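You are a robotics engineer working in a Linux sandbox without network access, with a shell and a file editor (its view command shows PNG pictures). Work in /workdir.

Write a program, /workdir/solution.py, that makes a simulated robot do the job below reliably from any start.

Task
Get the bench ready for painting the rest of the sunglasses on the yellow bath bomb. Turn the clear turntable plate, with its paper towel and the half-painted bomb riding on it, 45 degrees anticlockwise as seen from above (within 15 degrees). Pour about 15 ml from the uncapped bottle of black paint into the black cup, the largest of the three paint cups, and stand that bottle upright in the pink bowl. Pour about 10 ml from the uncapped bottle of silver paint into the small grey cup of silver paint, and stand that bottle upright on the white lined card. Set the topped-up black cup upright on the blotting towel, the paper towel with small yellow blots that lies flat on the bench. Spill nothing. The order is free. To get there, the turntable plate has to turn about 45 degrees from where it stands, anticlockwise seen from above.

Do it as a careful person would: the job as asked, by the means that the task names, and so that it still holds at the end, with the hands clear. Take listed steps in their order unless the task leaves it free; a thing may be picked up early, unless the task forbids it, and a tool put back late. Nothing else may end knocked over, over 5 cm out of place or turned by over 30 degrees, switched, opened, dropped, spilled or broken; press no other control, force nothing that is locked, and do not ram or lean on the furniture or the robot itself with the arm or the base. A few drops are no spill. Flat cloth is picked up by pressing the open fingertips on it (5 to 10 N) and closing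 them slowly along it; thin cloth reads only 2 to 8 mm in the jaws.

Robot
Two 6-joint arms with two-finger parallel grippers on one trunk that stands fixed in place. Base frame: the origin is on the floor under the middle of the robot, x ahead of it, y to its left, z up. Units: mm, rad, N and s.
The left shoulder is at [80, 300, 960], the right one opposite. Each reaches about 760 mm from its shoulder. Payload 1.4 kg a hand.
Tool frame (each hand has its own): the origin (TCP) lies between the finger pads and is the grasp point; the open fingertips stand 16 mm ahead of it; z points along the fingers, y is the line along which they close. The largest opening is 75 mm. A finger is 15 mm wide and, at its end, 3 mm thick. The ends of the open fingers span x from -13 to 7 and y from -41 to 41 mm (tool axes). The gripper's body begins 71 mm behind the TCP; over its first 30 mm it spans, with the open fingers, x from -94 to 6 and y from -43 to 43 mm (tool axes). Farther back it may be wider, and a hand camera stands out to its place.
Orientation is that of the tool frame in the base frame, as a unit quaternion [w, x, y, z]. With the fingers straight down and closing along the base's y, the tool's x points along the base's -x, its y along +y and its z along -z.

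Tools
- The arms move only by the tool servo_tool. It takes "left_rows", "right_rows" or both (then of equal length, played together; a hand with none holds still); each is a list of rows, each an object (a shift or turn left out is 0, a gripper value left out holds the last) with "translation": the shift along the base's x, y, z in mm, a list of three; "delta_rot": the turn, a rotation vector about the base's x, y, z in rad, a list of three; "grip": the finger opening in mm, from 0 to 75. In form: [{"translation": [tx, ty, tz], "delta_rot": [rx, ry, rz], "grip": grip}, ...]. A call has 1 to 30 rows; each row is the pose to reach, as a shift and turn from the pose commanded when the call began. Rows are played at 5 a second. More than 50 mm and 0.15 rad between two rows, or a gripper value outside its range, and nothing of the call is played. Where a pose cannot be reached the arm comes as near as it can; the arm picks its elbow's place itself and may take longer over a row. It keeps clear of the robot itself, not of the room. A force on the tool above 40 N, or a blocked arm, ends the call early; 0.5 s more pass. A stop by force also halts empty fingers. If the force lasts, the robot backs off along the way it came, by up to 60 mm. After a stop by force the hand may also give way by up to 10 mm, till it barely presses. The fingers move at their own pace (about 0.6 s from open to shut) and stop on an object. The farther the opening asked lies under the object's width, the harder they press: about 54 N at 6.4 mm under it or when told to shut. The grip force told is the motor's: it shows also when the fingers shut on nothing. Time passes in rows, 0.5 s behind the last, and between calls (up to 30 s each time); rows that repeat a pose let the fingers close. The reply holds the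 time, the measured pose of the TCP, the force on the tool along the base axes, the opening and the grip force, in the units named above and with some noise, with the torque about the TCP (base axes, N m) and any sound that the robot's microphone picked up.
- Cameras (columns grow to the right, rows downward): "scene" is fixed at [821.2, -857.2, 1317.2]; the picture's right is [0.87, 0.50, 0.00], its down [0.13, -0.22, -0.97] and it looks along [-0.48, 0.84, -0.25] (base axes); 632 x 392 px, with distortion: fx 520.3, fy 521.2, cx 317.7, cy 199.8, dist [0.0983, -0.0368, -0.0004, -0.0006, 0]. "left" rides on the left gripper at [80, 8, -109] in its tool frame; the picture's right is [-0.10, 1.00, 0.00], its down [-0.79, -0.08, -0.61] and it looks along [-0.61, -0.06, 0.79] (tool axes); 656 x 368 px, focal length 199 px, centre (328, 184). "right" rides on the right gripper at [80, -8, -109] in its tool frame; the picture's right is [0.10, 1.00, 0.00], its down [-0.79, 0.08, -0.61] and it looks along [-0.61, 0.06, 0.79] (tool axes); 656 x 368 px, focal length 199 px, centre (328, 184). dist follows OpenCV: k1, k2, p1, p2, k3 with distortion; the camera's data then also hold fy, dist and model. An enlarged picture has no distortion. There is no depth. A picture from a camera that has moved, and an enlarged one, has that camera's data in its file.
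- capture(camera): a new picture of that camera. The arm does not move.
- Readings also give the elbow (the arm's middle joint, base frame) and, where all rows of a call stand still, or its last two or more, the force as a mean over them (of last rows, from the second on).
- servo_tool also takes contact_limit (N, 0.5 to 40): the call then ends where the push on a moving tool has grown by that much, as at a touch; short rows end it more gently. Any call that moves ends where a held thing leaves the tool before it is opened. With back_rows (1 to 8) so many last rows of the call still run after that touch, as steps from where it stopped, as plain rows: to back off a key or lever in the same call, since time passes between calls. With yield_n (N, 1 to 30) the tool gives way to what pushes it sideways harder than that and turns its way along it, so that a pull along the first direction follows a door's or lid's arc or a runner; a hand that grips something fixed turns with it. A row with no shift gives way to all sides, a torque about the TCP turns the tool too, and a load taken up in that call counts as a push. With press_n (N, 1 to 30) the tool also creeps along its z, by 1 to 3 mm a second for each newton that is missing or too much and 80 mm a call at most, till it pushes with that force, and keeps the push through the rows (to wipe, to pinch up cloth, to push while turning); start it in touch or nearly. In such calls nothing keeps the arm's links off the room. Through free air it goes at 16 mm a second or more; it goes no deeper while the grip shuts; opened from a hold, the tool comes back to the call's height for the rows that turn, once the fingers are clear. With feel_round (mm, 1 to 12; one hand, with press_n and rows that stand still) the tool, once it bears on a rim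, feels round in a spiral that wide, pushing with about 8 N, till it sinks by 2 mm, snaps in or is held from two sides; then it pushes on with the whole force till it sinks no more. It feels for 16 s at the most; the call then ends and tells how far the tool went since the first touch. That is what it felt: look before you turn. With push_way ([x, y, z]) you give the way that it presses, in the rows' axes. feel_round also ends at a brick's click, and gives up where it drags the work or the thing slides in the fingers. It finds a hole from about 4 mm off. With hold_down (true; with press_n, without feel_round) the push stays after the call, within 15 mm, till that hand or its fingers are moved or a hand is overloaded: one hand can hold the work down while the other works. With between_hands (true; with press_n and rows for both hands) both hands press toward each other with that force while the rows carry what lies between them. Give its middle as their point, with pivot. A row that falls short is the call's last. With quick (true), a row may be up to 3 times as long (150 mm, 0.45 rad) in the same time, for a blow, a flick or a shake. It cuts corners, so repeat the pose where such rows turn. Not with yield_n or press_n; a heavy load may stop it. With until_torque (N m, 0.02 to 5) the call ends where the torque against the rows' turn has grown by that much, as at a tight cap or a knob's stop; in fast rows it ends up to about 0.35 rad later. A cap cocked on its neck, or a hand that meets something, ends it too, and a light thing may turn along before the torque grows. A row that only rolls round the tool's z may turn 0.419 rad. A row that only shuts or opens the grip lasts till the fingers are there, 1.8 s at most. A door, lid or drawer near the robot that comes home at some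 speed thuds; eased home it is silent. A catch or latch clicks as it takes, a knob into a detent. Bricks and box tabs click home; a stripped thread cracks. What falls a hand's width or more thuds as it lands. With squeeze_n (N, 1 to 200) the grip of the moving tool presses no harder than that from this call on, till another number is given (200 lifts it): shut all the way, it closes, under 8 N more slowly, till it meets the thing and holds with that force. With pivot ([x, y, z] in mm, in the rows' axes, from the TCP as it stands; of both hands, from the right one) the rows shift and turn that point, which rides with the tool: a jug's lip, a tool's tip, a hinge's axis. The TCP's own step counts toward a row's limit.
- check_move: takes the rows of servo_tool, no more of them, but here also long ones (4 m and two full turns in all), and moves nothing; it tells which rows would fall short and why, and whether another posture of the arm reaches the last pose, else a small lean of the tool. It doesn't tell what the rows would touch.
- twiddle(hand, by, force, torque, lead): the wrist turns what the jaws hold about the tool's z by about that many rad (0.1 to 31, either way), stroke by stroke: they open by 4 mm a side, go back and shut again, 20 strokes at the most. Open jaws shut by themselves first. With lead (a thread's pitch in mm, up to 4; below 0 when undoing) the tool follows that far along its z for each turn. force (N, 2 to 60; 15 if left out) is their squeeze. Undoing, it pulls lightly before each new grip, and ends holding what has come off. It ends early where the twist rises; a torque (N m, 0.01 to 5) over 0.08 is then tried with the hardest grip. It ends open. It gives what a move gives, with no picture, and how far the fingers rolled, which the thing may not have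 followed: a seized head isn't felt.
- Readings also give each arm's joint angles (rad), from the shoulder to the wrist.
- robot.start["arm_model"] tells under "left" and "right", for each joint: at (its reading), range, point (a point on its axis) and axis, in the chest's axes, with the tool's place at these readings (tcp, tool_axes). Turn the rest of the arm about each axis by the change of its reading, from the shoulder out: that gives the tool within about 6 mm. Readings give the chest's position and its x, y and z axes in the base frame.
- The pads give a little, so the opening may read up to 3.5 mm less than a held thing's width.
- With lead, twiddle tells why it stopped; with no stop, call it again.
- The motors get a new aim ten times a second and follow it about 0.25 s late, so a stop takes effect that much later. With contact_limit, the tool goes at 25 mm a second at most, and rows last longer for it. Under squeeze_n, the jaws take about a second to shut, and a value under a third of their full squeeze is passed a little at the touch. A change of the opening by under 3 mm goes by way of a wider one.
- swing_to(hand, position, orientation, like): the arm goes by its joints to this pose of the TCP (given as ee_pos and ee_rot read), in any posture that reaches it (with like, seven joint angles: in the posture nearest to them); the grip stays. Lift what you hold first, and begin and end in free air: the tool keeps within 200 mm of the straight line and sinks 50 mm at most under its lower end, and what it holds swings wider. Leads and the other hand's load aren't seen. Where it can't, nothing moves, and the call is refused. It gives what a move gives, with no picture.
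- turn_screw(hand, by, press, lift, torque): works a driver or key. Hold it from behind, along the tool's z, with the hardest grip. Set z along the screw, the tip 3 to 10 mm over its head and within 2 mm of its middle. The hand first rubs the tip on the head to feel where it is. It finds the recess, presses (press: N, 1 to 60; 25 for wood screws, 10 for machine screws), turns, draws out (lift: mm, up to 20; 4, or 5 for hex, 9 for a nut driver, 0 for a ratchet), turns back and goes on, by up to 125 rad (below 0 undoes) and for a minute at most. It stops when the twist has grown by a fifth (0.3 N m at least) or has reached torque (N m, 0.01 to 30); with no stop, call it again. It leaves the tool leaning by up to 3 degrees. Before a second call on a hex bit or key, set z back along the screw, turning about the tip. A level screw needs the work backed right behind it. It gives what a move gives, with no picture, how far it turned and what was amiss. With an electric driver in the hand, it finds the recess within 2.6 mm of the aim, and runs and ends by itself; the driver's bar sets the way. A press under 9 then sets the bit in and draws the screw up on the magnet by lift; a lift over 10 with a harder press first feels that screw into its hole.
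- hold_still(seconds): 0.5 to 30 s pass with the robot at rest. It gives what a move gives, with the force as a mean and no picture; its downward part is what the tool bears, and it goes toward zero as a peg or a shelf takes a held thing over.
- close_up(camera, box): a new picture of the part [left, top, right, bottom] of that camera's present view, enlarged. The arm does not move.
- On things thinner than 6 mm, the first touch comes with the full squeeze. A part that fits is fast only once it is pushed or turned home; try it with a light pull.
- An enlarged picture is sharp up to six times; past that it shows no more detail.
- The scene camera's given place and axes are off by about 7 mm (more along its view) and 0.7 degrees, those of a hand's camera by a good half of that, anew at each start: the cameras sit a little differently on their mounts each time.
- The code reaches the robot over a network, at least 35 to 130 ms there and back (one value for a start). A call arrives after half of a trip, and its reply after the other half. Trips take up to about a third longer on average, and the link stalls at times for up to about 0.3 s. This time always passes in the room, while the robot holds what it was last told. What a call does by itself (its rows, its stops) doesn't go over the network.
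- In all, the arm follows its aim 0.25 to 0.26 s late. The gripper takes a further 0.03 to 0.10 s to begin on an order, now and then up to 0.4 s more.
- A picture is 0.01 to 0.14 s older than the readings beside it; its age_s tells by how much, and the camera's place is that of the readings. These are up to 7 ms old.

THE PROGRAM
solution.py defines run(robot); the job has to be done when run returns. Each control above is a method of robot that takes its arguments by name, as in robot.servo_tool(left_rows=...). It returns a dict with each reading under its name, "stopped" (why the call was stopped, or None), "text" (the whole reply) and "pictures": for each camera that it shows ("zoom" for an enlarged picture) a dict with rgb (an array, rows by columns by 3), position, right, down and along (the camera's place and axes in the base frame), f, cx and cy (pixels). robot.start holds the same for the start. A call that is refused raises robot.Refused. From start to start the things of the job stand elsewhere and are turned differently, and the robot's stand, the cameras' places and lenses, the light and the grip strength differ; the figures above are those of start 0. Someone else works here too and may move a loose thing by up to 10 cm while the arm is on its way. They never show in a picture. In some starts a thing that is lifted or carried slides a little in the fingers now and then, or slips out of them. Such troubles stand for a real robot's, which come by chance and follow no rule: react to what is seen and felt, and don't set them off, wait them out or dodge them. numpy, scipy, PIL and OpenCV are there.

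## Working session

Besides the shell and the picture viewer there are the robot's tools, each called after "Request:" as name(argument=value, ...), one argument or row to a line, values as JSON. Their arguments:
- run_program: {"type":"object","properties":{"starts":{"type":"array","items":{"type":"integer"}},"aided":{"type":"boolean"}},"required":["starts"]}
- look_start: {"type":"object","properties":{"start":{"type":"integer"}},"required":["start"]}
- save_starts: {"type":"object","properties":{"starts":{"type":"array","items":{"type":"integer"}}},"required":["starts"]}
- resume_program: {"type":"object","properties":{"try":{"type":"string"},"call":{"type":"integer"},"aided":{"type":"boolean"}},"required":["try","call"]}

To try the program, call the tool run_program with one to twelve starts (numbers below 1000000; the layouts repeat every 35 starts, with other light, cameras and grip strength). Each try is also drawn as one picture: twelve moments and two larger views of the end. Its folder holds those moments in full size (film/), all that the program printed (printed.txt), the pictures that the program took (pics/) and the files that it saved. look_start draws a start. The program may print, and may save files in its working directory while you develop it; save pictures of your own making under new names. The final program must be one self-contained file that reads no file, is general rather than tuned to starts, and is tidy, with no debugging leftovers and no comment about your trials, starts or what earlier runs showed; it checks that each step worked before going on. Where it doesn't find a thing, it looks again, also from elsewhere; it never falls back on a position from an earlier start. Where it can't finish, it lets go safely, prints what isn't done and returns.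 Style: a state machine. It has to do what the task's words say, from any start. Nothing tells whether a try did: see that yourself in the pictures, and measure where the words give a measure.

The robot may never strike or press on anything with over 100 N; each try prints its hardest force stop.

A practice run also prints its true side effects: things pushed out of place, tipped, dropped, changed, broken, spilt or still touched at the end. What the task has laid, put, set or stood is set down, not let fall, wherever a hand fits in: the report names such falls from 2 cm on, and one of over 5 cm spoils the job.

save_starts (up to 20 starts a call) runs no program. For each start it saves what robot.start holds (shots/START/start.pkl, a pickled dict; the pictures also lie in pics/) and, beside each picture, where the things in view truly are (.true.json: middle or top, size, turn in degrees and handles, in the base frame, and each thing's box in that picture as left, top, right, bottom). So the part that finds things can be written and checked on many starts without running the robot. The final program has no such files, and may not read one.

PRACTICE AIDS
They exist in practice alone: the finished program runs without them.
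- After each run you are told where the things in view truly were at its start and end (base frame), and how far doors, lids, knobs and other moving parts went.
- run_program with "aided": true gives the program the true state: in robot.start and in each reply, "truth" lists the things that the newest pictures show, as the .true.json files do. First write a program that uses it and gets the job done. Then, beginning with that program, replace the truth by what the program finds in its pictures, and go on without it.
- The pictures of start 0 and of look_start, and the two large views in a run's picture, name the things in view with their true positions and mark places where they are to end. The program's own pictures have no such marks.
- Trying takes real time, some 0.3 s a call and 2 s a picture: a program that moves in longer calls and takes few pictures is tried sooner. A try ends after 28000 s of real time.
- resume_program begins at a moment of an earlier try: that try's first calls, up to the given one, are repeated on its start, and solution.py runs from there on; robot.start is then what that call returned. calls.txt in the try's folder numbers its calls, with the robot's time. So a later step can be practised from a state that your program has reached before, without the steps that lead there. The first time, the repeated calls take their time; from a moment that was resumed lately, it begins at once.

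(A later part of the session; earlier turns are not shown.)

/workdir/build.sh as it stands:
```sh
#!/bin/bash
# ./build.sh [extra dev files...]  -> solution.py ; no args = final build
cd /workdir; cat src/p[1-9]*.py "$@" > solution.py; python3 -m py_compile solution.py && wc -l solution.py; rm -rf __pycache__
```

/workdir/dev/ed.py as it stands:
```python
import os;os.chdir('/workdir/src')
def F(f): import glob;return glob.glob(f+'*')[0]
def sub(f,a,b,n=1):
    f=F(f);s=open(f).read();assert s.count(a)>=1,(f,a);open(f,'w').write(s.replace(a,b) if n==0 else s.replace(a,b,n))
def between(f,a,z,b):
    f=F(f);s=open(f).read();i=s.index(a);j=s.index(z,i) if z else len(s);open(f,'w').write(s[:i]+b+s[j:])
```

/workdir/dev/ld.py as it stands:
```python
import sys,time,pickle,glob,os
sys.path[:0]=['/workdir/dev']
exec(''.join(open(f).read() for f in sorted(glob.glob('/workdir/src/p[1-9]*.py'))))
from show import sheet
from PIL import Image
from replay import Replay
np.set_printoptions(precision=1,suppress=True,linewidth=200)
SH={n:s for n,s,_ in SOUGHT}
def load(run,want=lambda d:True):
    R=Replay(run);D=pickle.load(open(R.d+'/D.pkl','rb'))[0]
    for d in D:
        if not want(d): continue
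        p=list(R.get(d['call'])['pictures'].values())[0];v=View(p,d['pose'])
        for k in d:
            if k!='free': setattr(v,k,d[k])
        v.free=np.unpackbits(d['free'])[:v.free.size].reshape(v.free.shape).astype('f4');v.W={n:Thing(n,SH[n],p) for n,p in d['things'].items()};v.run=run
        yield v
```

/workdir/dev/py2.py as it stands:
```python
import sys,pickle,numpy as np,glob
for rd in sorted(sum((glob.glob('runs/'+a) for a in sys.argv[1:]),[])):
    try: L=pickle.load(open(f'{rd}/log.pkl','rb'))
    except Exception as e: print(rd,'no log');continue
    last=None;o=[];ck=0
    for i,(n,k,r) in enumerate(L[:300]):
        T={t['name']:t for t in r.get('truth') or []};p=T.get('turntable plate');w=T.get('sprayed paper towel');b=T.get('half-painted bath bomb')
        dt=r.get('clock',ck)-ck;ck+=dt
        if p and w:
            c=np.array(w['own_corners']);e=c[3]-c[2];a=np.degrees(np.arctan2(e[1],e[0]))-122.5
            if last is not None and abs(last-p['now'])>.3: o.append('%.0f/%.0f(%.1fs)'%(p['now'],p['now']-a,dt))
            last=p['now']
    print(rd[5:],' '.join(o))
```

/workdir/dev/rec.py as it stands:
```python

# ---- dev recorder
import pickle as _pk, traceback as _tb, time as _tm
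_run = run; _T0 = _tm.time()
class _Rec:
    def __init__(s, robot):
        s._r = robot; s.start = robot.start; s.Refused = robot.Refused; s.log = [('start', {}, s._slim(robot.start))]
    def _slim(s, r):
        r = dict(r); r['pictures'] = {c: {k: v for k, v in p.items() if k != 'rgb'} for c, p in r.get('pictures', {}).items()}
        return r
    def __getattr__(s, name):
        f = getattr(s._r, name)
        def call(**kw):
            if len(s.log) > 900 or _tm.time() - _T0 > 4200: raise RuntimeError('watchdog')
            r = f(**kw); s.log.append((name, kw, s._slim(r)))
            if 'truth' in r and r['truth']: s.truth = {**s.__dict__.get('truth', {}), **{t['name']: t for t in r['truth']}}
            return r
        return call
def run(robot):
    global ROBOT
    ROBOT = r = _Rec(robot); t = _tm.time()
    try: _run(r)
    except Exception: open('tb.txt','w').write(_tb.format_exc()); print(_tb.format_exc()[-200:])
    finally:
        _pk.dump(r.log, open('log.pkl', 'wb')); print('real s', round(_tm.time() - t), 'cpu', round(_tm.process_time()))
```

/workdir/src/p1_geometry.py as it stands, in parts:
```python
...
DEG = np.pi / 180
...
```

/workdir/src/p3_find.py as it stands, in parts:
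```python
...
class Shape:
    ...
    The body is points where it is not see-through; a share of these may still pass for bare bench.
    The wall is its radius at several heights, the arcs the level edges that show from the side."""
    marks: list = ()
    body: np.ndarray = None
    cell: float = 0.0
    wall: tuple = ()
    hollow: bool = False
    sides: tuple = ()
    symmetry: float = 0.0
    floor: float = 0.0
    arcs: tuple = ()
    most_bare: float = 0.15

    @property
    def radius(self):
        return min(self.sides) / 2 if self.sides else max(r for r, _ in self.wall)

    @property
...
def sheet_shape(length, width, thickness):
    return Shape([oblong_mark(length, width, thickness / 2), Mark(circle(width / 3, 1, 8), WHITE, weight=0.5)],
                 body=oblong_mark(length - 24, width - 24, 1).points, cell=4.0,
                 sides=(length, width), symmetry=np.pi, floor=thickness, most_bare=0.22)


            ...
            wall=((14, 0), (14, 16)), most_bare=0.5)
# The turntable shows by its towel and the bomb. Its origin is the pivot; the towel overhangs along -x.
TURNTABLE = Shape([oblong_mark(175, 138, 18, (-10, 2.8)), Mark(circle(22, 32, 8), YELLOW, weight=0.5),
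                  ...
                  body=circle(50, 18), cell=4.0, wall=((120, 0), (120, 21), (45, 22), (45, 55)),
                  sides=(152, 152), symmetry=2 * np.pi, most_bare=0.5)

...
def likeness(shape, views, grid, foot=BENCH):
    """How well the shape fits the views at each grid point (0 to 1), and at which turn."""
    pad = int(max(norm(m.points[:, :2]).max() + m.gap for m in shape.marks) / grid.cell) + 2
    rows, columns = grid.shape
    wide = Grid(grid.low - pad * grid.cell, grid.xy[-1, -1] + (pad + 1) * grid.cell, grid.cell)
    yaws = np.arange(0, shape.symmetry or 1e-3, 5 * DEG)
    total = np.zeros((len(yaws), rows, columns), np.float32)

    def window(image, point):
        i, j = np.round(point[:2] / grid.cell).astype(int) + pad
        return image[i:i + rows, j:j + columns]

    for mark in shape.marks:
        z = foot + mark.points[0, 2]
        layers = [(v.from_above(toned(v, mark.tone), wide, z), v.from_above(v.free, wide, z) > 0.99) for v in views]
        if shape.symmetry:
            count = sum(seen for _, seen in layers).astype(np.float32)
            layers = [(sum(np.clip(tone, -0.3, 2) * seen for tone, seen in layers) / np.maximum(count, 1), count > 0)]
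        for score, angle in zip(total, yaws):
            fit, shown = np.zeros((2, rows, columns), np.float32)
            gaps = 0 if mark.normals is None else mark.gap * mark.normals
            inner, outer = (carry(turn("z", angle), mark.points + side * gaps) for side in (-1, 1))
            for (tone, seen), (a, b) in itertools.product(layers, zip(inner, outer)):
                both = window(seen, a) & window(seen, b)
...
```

Request:
run_program(
  starts=[9,11,10,5,13,14,15,16],
  aided=true,
)

```text
start 9: the program ran to its end; ended at 103 s after 60 calls; force stops 0; side effects: none; picture: runs/012_start9/film.png
truly, at the start (base frame, mm): turntable plate middle [772.0, -29.0, 916.0], turned to 0.0 degrees (shut 0.0, open 360.0); black paint bottle middle [519.0, 177.0, 951.0], turned 149.0 degrees; black paint cup middle [411.0, 69.0, 918.0], turned 59.0 degrees; pink weighing bowl middle [355.0, 259.0, 926.0], turned -143.0 degrees; silver paint bottle middle [423.0, -50.0, 951.0], turned 101.0 degrees; silver paint cup middle [539.0, -68.0, 914.0], turned -90.0 degrees; batch card middle [522.0, -194.0, 901.0], turned -65.0 degrees; blotting paper towel middle [719.0, 149.0, 900.0], its own corners [[605.0, 225.0, 900.0], [605.0, 75.0, 900.0], [833.0, 74.0, 900.0], [833.0, 224.0, 900.0]], 100% lying open; lid middle [500.0, 360.0, 907.0], turned -90.0 degrees; lid middle [500.0, -320.0, 907.0], turned -90.0 degrees; stirring stick middle [670.0, 265.0, 901.0], turned -12.0 degrees; blue mould plunger middle [640.0, -445.0, 932.0], turned -90.0 degrees; unpainted bath bomb middle [670.0, 485.0, 935.0], turned -145.0 degrees; mint green paintbrush middle [637.0, 55.0, 904.0], turned -12.0 degrees
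truly, at the end (base frame, mm): turntable plate middle [774.0, -30.0, 916.0], turned to 45.5 degrees (shut 0.0, open 360.0); black paint bottle middle [519.0, 177.0, 951.0], turned 149.0 degrees; black paint cup middle [411.0, 69.0, 918.0], turned 59.0 degrees; pink weighing bowl middle [355.0, 259.0, 926.0], turned -143.0 degrees; silver paint bottle middle [423.0, -50.0, 951.0], turned 101.0 degrees; silver paint cup middle [539.0, -68.0, 914.0], turned -90.0 degrees; batch card middle [522.0, -194.0, 901.0], turned -65.0 degrees; blotting paper towel middle [719.0, 149.0, 900.0], its own corners [[605.0, 225.0, 900.0], [605.0, 75.0, 900.0], [833.0, 74.0, 900.0], [833.0, 224.0, 900.0]], 100% lying open; lid middle [500.0, 360.0, 907.0], turned -90.0 degrees; lid middle [500.0, -320.0, 907.0], turned -90.0 degrees
truly, parts that move: turntable plate turns from 0 (shut) to 360 (open) degrees: 0 at the start, 0 to 45.5 on the way, 45.5 at the end
The bench is ready for painting.
clock 101.2 pics 11
real s 235 cpu 25

start 11: the program ran to its end; ended at 99 s after 59 calls; force stops 0; side effects: none; picture: runs/012_start11/film.png
truly, at the start (base frame, mm): turntable plate middle [772.0, -29.0, 916.0], turned to 0.0 degrees (shut 0.0, open 360.0); black paint bottle middle [499.0, 185.0, 951.0], turned 38.0 degrees; black paint cup middle [456.0, 81.0, 918.0], turned 49.0 degrees; pink weighing bowl middle [350.0, 266.0, 926.0], turned -91.0 degrees; silver paint bottle middle [486.0, -107.0, 951.0], turned 147.0 degrees; silver paint cup middle [447.0, -21.0, 914.0], turned -130.0 degrees; batch card middle [382.0, -213.0, 901.0], turned 4.0 degrees; blotting paper towel middle [719.0, 149.0, 900.0], its own corners [[605.0, 225.0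, 900.0], [605.0, 75.0, 900.0], [833.0, 74.0, 900.0], [833.0, 224.0, 900.0]], 100% lying open; lid middle [500.0, 360.0, 907.0], turned -90.0 degrees; lid middle [500.0, -320.0, 907.0], turned -90.0 degrees; stirring stick middle [670.0, 265.0, 901.0], turned -12.0 degrees; blue mould plunger middle [640.0, -445.0, 932.0], turned -90.0 degrees; unpainted bath bomb middle [670.0, 485.0, 935.0], turned -145.0 degrees; mint green paintbrush middle [637.0, 55.0, 904.0], turned -12.0 degrees
truly, at the end (base frame, mm): turntable plate middle [772.0, -29.0, 916.0], turned to 44.3 degrees (shut 0.0, open 360.0); black paint bottle middle [499.0, 185.0, 951.0], turned 38.0 degrees; black paint cup middle [456.0, 81.0, 918.0], turned 49.0 degrees; pink weighing bowl middle [350.0, 266.0, 926.0], turned -91.0 degrees; silver paint bottle middle [486.0, -107.0, 951.0], turned 147.0 degrees; silver paint cup middle [447.0, -21.0, 914.0], turned -130.0 degrees; batch card middle [382.0, -213.0, 901.0], turned 4.0 degrees; blotting paper towel middle [719.0, 149.0, 900.0], its own corners [[605.0, 225.0, 900.0], [605.0, 75.0, 900.0], [833.0, 74.0, 900.0], [833.0, 224.0, 900.0]], 100% lying open; lid middle [500.0, -320.0, 907.0], turned -90.0 degrees; lid middle [500.0, 360.0, 907.0], turned -90.0 degrees
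truly, parts that move: turntable plate turns from 0 (shut) to 360 (open) degrees: 0 at the start, 0 to 44.3 on the way, 44.3 at the end
The bench is ready for painting.
clock 97.1 pics 11
real s 226 cpu 25

start 10: the program ran to its end; ended at 100 s after 59 calls; force stops 0; side effects: none; picture: runs/012_start10/film.png
truly, at the start (base frame, mm): turntable plate middle [822.0, 21.0, 916.0], turned to 0.0 degrees (shut 0.0, open 360.0); black paint bottle middle [495.0, 366.0, 951.0], turned 47.0 degrees; black paint cup middle [563.0, 209.0, 918.0], turned 8.0 degrees; pink weighing bowl middle [407.0, 233.0, 926.0], turned -151.0 degrees; silver paint bottle middle [520.0, -190.0, 951.0], turned 111.0 degrees; silver paint cup middle [425.0, 25.0, 914.0], turned 101.0 degrees; batch card middle [481.0, -114.0, 901.0], turned 174.0 degrees; blotting paper towel middle [769.0, 199.0, 900.0], its own corners [[655.0, 275.0, 900.0], [655.0, 125.0, 900.0], [883.0, 124.0, 900.0], [883.0, 274.0, 900.0]], 100% lying open; lid middle [550.0, -270.0, 907.0], turned -90.0 degrees; lid middle [550.0, 410.0, 907.0], turned -90.0 degrees; blue mould plunger middle [690.0, -395.0, 932.0], turned -90.0 degrees; stirring stick middle [720.0, 315.0, 901.0], turned -12.0 degrees; blue mould sleeve middle [750.0, -290.0, 937.0], turned -90.0 degrees
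truly, at the end (base frame, mm): turntable plate middle [823.0, 20.0, 916.0], turned to 50.0 degrees (shut 0.0, open 360.0); black paint bottle middle [495.0, 366.0, 951.0], turned 47.0 degrees; black paint cup middle [563.0, 209.0, 918.0], turned 8.0 degrees; pink weighing bowl middle [407.0, 233.0, 926.0], turned -151.0 degrees; silver paint bottle middle [520.0, -190.0, 951.0], turned 111.0 degrees; silver paint cup middle [425.0, 25.0, 914.0], turned 101.0 degrees; batch card middle [481.0, -114.0, 901.0], turned 174.0 degrees; blotting paper towel middle [769.0, 199.0, 900.0], its own corners [[655.0, 275.0, 900.0], [655.0, 125.0, 900.0], [883.0, 124.0, 900.0], [883.0, 274.0, 900.0]], 100% lying open; lid middle [550.0, -270.0, 907.0], turned -90.0 degrees; lid middle [550.0, 410.0, 907.0], turned -90.0 degrees
truly, parts that move: turntable plate turns from 0 (shut) to 360 (open) degrees: 0 at the start, 0 to 50 on the way, 50 at the end; kitchen scale tare button slides from 0 (shut) to 2 (open) mm: -0 at the start, -0 to -0 on the way, -0 at the end
The bench is ready for painting.
clock 98.5 pics 11
real s 227 cpu 25

start 5: the program ran to its end; ended at 100 s after 58 calls; force stops 0; side effects: none; picture: runs/012_start5/film.png
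truly, at the start (base frame, mm): turntable plate middle [772.0, -29.0, 916.0], turned to 0.0 degrees (shut 0.0, open 360.0); black paint bottle middle [513.0, 209.0, 951.0], turned -92.0 degrees; black paint cup middle [414.0, 57.0, 918.0], turned 110.0 degrees; pink weighing bowl middle [364.0, 197.0, 926.0], turned 41.0 degrees; silver paint bottle middle [397.0, -125.0, 951.0], turned -70.0 degrees; silver paint cup middle [512.0, -66.0, 914.0], turned -10.0 degrees; batch card middle [378.0, -286.0, 901.0], turned 170.0 degrees; blotting paper towel middle [719.0, 149.0, 900.0], its own corners [[605.0, 225.0, 900.0], [605.0, 75.0, 900.0], [833.0, 74.0, 900.0], [833.0, 224.0, 900.0]], 100% lying open; lid middle [500.0, 360.0, 907.0], turned -90.0 degrees; lid middle [500.0, -320.0, 907.0], turned -90.0 degrees; stirring stick middle [670.0, 265.0, 901.0], turned -12.0 degrees; blue mould plunger middle [640.0, -445.0, 932.0], turned -90.0 degrees; unpainted bath bomb middle [670.0, 485.0, 935.0], turned -145.0 degrees; mint green paintbrush middle [637.0, 55.0, 904.0], turned -12.0 degrees
truly, at the end (base frame, mm): turntable plate middle [772.0, -29.0, 916.0], turned to 41.9 degrees (shut 0.0, open 360.0); black paint bottle middle [513.0, 209.0, 951.0], turned -92.0 degrees; black paint cup middle [414.0, 57.0, 918.0], turned 110.0 degrees; pink weighing bowl middle [364.0, 197.0, 926.0], turned 41.0 degrees; silver paint bottle middle [397.0, -125.0, 951.0], turned -70.0 degrees; silver paint cup middle [512.0, -66.0, 914.0], turned -10.0 degrees; batch card middle [378.0, -286.0, 901.0], turned 170.0 degrees; blotting paper towel middle [719.0, 149.0, 900.0], its own corners [[605.0, 225.0, 900.0], [605.0, 75.0, 900.0], [833.0, 74.0, 900.0], [833.0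, 224.0, 900.0]], 100% lying open; lid middle [500.0, -320.0, 907.0], turned -90.0 degrees; lid middle [500.0, 360.0, 907.0], turned -90.0 degrees
truly, parts that move: turntable plate turns from 0 (shut) to 360 (open) degrees: 0 at the start, 0 to 41.9 on the way, 41.9 at the end; kitchen scale tare button slides from 0 (shut) to 2 (open) mm: -0 at the start, -0 to -0 on the way, -0 at the end
The bench is ready for painting.
clock 98.0 pics 11
real s 234 cpu 25

start 13: the program ran to its end; ended at 102 s after 62 calls; force stops 0; side effects: none; picture: runs/012_start13/film.png
truly, at the start (base frame, mm): turntable plate middle [772.0, 21.0, 916.0], turned to 0.0 degrees (shut 0.0, open 360.0); black paint bottle middle [519.0, 297.0, 951.0], turned -96.0 degrees; black paint cup middle [476.0, 111.0, 918.0], turned -63.0 degrees; pink weighing bowl middle [403.0, 296.0, 926.0], turned 47.0 degrees; silver paint bottle middle [512.0, -92.0, 951.0], turned 134.0 degrees; silver paint cup middle [549.0, -5.0, 914.0], turned 143.0 degrees; batch card middle [411.0, -151.0, 901.0], turned -17.0 degrees; blotting paper towel middle [719.0, 199.0, 900.0], its own corners [[605.0, 275.0, 900.0], [605.0, 125.0, 900.0], [833.0, 124.0, 900.0], [833.0, 274.0, 900.0]], 100% lying open; lid middle [500.0, 410.0, 907.0], turned -90.0 degrees; lid middle [500.0, -270.0, 907.0], turned -90.0 degrees; stirring stick middle [670.0, 315.0, 901.0], turned -12.0 degrees; mint green paintbrush middle [637.0, 105.0, 904.0], turned -12.0 degrees; blue mould plunger middle [640.0, -395.0, 932.0], turned -90.0 degrees; unpainted bath bomb middle [670.0, 535.0, 935.0], turned -145.0 degrees
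truly, at the end (base frame, mm): turntable plate middle [772.0, 21.0, 916.0], turned to 50.5 degrees (shut 0.0, open 360.0); black paint bottle middle [519.0, 297.0, 951.0], turned -96.0 degrees; black paint cup middle [476.0, 111.0, 918.0], turned -63.0 degrees; pink weighing bowl middle [403.0, 296.0, 926.0], turned 47.0 degrees; silver paint bottle middle [512.0, -92.0, 951.0], turned 134.0 degrees; silver paint cup middle [549.0, -5.0, 914.0], turned 143.0 degrees; batch card middle [411.0, -151.0, 901.0], turned -17.0 degrees; blotting paper towel middle [719.0, 199.0, 900.0], its own corners [[605.0, 275.0, 900.0], [605.0, 125.0, 900.0], [833.0, 124.0, 900.0], [833.0, 274.0, 900.0]], 100% lying open; lid middle [500.0, -270.0, 907.0], turned -90.0 degrees; lid middle [500.0, 410.0, 907.0], turned -90.0 degrees; blue mould plunger middle [640.0, -395.0, 932.0], turned -90.0 degrees
truly, parts that move: turntable plate turns from 0 (shut) to 360 (open) degrees: 0 at the start, 0 to 50.5 on the way, 50.5 at the end; kitchen scale tare button slides from 0 (shut) to 2 (open) mm: -0 at the start, -0 to -0 on the way, -0 at the end
The bench is ready for painting.
clock 100.7 pics 11
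real s 239 cpu 25

start 14: the program ran to its end; ended at 99 s after 57 calls; force stops 0; side effects: none; picture: runs/012_start14/film.png
truly, at the start (base frame, mm): turntable plate middle [772.0, -29.0, 916.0], turned to 0.0 degrees (shut 0.0, open 360.0); black paint bottle middle [546.0, 248.0, 951.0], turned -108.0 degrees; black paint cup middle [370.0, 105.0, 918.0], turned 18.0 degrees; pink weighing bowl middle [385.0, 308.0, 926.0], turned -33.0 degrees; silver paint bottle middle [421.0, -164.0, 951.0], turned -128.0 degrees; silver paint cup middle [538.0, -28.0, 914.0], turned 145.0 degrees; batch card middle [404.0, -62.0, 901.0], turned 95.0 degrees; blotting paper towel middle [719.0, 149.0, 900.0], its own corners [[605.0, 225.0, 900.0], [605.0, 75.0, 900.0], [833.0, 74.0, 900.0], [833.0, 224.0, 900.0]], 100% lying open; lid middle [500.0, 360.0, 907.0], turned -90.0 degrees; lid middle [500.0, -320.0, 907.0], turned -90.0 degrees; stirring stick middle [670.0, 265.0, 901.0], turned -12.0 degrees; unpainted bath bomb middle [670.0, 485.0, 935.0], turned -145.0 degrees; blue mould plunger middle [640.0, -445.0, 932.0], turned -90.0 degrees; mint green paintbrush middle [637.0, 55.0, 904.0], turned -12.0 degrees
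truly, at the end (base frame, mm): turntable plate middle [772.0, -29.0, 916.0], turned to 46.2 degrees (shut 0.0, open 360.0); black paint bottle middle [546.0, 248.0, 951.0], turned -108.0 degrees; black paint cup middle [370.0, 105.0, 918.0], turned 18.0 degrees; pink weighing bowl middle [385.0, 308.0, 926.0], turned -33.0 degrees; silver paint bottle middle [421.0, -164.0, 951.0], turned -128.0 degrees; silver paint cup middle [538.0, -28.0, 914.0], turned 145.0 degrees; batch card middle [404.0, -62.0, 901.0], turned 95.0 degrees; blotting paper towel middle [719.0, 149.0, 900.0], its own corners [[605.0, 225.0, 900.0], [605.0, 75.0, 900.0], [833.0, 74.0, 900.0], [833.0, 224.0, 900.0]], 100% lying open; lid middle [500.0, 360.0, 907.0], turned -90.0 degrees; lid middle [500.0, -320.0, 907.0], turned -90.0 degrees
truly, parts that move: turntable plate turns from 0 (shut) to 360 (open) degrees: 0 at the start, 0 to 46.2 on the way, 46.2 at the end; kitchen scale tare button slides from 0 (shut) to 2 (open) mm: -0 at the start, -0 to -0 on the way, -0 at the end
TURN: the plate has turned by -134 degrees
Not done: the plate has turned by -134 degrees.
clock 99.0 pics 8
real s 214 cpu 24

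start 15: the program ran to its end; ended at 103 s after 60 calls; force stops 0; side effects: none; picture: runs/012_start15/film.png
truly, at the start (base frame, mm): turntable plate middle [772.0, -29.0, 916.0], turned to 0.0 degrees (shut 0.0, open 360.0); black paint bottle middle [515.0, 253.0, 951.0], turned -65.0 degrees; black paint cup middle [412.0, 17.0, 918.0], turned -17.0 degrees; pink weighing bowl middle [362.0, 219.0, 926.0], turned -54.0 degrees; silver paint bottle middle [478.0, -62.0, 951.0], turned 109.0 degrees; silver paint cup middle [509.0, 68.0, 914.0], turned -12.0 degrees; batch card middle [416.0, -210.0, 901.0], turned 137.0 degrees; blotting paper towel middle [719.0, 149.0, 900.0], its own corners [[605.0, 225.0, 900.0], [605.0, 75.0, 900.0], [833.0, 74.0, 900.0], [833.0, 224.0, 900.0]], 100% lying open; lid middle [500.0, 360.0, 907.0], turned -90.0 degrees; lid middle [500.0, -320.0, 907.0], turned -90.0 degrees; stirring stick middle [670.0, 265.0, 901.0], turned -12.0 degrees; blue mould plunger middle [640.0, -445.0, 932.0], turned -90.0 degrees; unpainted bath bomb middle [670.0, 485.0, 935.0], turned -145.0 degrees; mint green paintbrush middle [637.0, 55.0, 904.0], turned -12.0 degrees
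truly, at the end (base frame, mm): turntable plate middle [773.0, -29.0, 916.0], turned to 46.9 degrees (shut 0.0, open 360.0); black paint bottle middle [515.0, 253.0, 951.0], turned -65.0 degrees; black paint cup middle [412.0, 17.0, 918.0], turned -17.0 degrees; pink weighing bowl middle [362.0, 219.0, 926.0], turned -54.0 degrees; silver paint bottle middle [478.0, -62.0, 951.0], turned 109.0 degrees; silver paint cup middle [509.0, 68.0, 914.0], turned -12.0 degrees; batch card middle [416.0, -210.0, 901.0], turned 137.0 degrees; blotting paper towel middle [719.0, 149.0, 900.0], its own corners [[605.0, 225.0, 900.0], [605.0, 75.0, 900.0], [833.0, 74.0, 900.0], [833.0, 224.0, 900.0]], 100% lying open; lid middle [500.0, 360.0, 907.0], turned -90.0 degrees; lid middle [500.0, -320.0, 907.0], turned -90.0 degrees
truly, parts that move: turntable plate turns from 0 (shut) to 360 (open) degrees: 0 at the start, 0 to 46.9 on the way, 46.9 at the end
The bench is ready for painting.
clock 101.1 pics 11
real s 224 cpu 26

start 16: the program ran to its end; ended at 100 s after 59 calls; force stops 0; side effects: none; picture: runs/012_start16/film.png
truly, at the start (base frame, mm): turntable plate middle [772.0, -29.0, 916.0], turned to 0.0 degrees (shut 0.0, open 360.0); black paint bottle middle [528.0, 205.0, 951.0], turned 86.0 degrees; black paint cup middle [445.0, 89.0, 918.0], turned 165.0 degrees; pink weighing bowl middle [407.0, 230.0, 926.0], turned 129.0 degrees; silver paint bottle middle [512.0, -125.0, 951.0], turned -122.0 degrees; silver paint cup middle [543.0, -34.0, 914.0], turned -162.0 degrees; batch card middle [423.0, -32.0, 901.0], turned -76.0 degrees; blotting paper towel middle [719.0, 149.0, 900.0], its own corners [[605.0, 225.0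, 900.0], [605.0, 75.0, 900.0], [833.0, 74.0, 900.0], [833.0, 224.0, 900.0]], 100% lying open; lid middle [500.0, 360.0, 907.0], turned -90.0 degrees; lid middle [500.0, -320.0, 907.0], turned -90.0 degrees; stirring stick middle [670.0, 265.0, 901.0], turned -12.0 degrees; blue mould plunger middle [640.0, -445.0, 932.0], turned -90.0 degrees; unpainted bath bomb middle [670.0, 485.0, 935.0], turned -145.0 degrees; mint green paintbrush middle [637.0, 55.0, 904.0], turned -12.0 degrees
truly, at the end (base frame, mm): turntable plate middle [772.0, -29.0, 916.0], turned to 46.6 degrees (shut 0.0, open 360.0); black paint bottle middle [528.0, 205.0, 951.0], turned 86.0 degrees; black paint cup middle [445.0, 89.0, 918.0], turned 165.0 degrees; pink weighing bowl middle [407.0, 230.0, 926.0], turned 129.0 degrees; silver paint bottle middle [512.0, -125.0, 951.0], turned -122.0 degrees; silver paint cup middle [543.0, -34.0, 914.0], turned -162.0 degrees; batch card middle [423.0, -32.0, 901.0], turned -76.0 degrees; blotting paper towel middle [719.0, 149.0, 900.0], its own corners [[605.0, 225.0, 900.0], [605.0, 75.0, 900.0], [833.0, 74.0, 900.0], [833.0, 224.0, 900.0]], 100% lying open; lid middle [500.0, -320.0, 907.0], turned -90.0 degrees; lid middle [500.0, 360.0, 907.0], turned -90.0 degrees
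truly, parts that move: turntable plate turns from 0 (shut) to 360 (open) degrees: 0 at the start, 0 to 46.6 on the way, 46.6 at the end; kitchen scale tare button slides from 0 (shut) to 2 (open) mm: -0 at the start, -0 to -0 on the way, -0 at the end
The bench is ready for painting.
clock 98.4 pics 11
real s 228 cpu 25
```

```bash
cd /workdir; python3 dev/py2.py '012*'; cut -c1-160 runs/012_start14/trace.txt | grep -v "^3[0-9] .*\(search\|refine\)" ; grep -m2 "search\|refine" runs/012_start14/trace.txt; grep -h "move 30" runs/012*/trace.txt
```

```text
012_start10 50/0(5.2s)
012_start11 44/0(4.8s)
012_start13 50/0(4.5s) 50/0(2.0s)
012_start14 46/0(5.0s)
012_start15 47/-0(4.8s)
012_start16 47/0(5.1s)
012_start5 41/0(4.8s) 42/0(1.7s)
012_start9 45/-0(4.8s)
0 0.0 == SURVEY None
33 36.0 == CHOOSE turntable
34 36.0 view None True [-0.2 -0.1  0.1 -0.  -0.  -0. ] 
35 36.0 view left True [-1.7  0.2 -1.2  0.1 -0.   0. ] {'black bottle': 0.1, 'silver bottle': 0.21}
36 36.0 view right True [-1.6  0.2 -1.9  0.1 -0.2  0. ] 
36 36.0 == TURN turntable
37 61.2   grip 0.00 w 0.00 f 0.00 z 1120.48
38 66.3   went left [675.3  39.7 976.2] [-0.34, 0.86, -0.49, -1.33, 0.01, 1.59]
39 66.3 view left True [ 0.2  0.  -2.9  0.1  0.2 -0. ] 
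43 73.1   move 60 [-0.3  0.2  1.4  0.  -0.1 -0. ] sag [ 2  8 -4  0 -1 -4]
44 73.1 view left True [-1.  -1.  -0.7  0.  -0.1 -0.2] {'blotting towel': 0.11}
45 75.1   move 60 [-0.5  0.4 -0.3 -0.1 -0.   0.1] sag [ 2  6  1 -4  0 -3]
45 75.1   settle [-0.5  0.4 -0.3 -0.1 -0.   0.1] -> [-0.5  0.4 -0.3 -0.1 -0.   0.1]
46 80.1   move 30 [ 1.  -1.2  2.4 -0.4 -0.2  0.1] sag [ 1  8 -7 -1 -1  0]
47 80.1 view left True [ 0.9  0.5 -1.   0.2  0.2  0.1] 
51 86.8   move 60 [ 1.6  0.9  1.2 -0.3 -0.4  0.2] sag [  0 -11   2  -4   0   2]
52 88.7   move 90 [-1.2 -1.1 -1.1  0.1  0.1 -0.4] sag [ -1 -12   5  -5  -3  -1]
53 93.4   went left [ 531.   168.1 1081.6] [-0.35, 0.53, -0.7, -0.45, 0.32, 0.42]
54 93.4 view left True [-0.3 -2.   1.7 -0.4 -0.2 -0. ] 
54 93.4   search [773.3 -26. ] -100.00 0.66
55 93.4   refine [773.  -26.4] -100.14 0.71
55 93.4 INSPECTED turntable [773.  -26.4 900. ] -100.14 TRUE [772.0, -29.0, 916.0] 46.2
55 93.4 !! Trouble('the plate has turned by -134 degrees')
55 93.4 == RECOVER turntable
56 95.4   grip 0.00 w 0.00 f 0.00 z 1084.21
56 95.4 == CHOOSE turntable
56 95.4 == FINISH turntable
57 99.0   went left [ 253.7  304.2 1125. ] [0.0, -0.45, 0.05, -0.15, 0.0, 0.0]
33 36.0   search [780. -12.] 35.00 0.73
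33 36.0   refine [779.3 -12. ] 33.91 0.84
46 80.6   move 30 [-1.9 -1.2 -1.7  0.2  0.5 -0.1] sag [ 2  5  0 -2  0  5]
47 81.2   move 30 [ 1.1 -0.6  3.9 -0.4 -0.4  0.4] sag [ 0  6 -8  4  4  1]
50 84.6   move 30 [ 0.  -0.5 -7.   0.5  0.4 -0.1] sag [ 1  7 -6  0  2  2]
46 80.1   move 30 [ 1.  -1.2  2.4 -0.4 -0.2  0.1] sag [ 1  8 -7 -1 -1  0]
48 85.5   move 30 [ 0.5 -1.3  1.1 -0.2 -0.   0. ] sag [ 1  9 -5  2 -2  3]
46 81.0   move 30 [-0.5 -1.3  1.5  0.   0.2  0. ] sag [-1  8 -5  0  2  2]
47 83.0   move 30 [ 1.  -1.5  8.8  0.1 -0.8 -0.4] sag [-1 -5  4 -1 -6  0]
48 85.3   move 30 [-0.5 -0.5 -0.3  0.1  0.4 -0.2] sag [ 2  7 -5  3 -2  3]
```

```bash
cd /workdir && python3 - <<'E'
exec(open('/workdir/dev/ed.py').read())
sub('p3','sides=(152, 152), symmetry=2 * np.pi, most_bare','sides=(152, 152), most_bare')
sub('p3','sides=(length, width), symmetry=np.pi, floor','sides=(length, width), floor')
sub('p3','    symmetry: float = 0.0\n','')
sub('p3','yaws = np.arange(0, shape.symmetry or 1e-3, 5 * DEG)','yaws = np.arange(-45, 135, 5) * DEG if shape.sides else np.zeros(1)')
sub('p3','if shape.symmetry:','if shape.sides:')
sub('p3','the towel overhangs along -x.','the towel overhangs at the near end.')
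E
grep -n symmetry src/*.py; OMP_NUM_THREADS=1 python3 dev/dry.py 011_start9 | tail -2; ./build.sh dev/trace.py dev/rec.py
```

```text
push the plate 1.2 ['left'] [[0.34, -0.83, -0.44], [0.72, 0.53, -0.45]]; handle the silver bottle 12.8 ['right'] ; pour into the silver cup 2.4 [] ; pour into the silver cup 2.4 [] ; pour into the silver cup 2.4 [] ; pour into the silver cup 2.4 [] ; pour into the silver cup 2.4 [] ; handle the black bottle 14.7 ['left'] ; pour into the black cup 2.7 [] ; pour into the black cup 2.7 [] ; pour into the black cup 2.7 [] ; pour into the black cup 2.7 [] ; pour into the black cup 2.7 [] ; handle the black cup 8.0 ['left'] ; The bench is ready for painting.
[124, 260.4]
1864 solution.py
```

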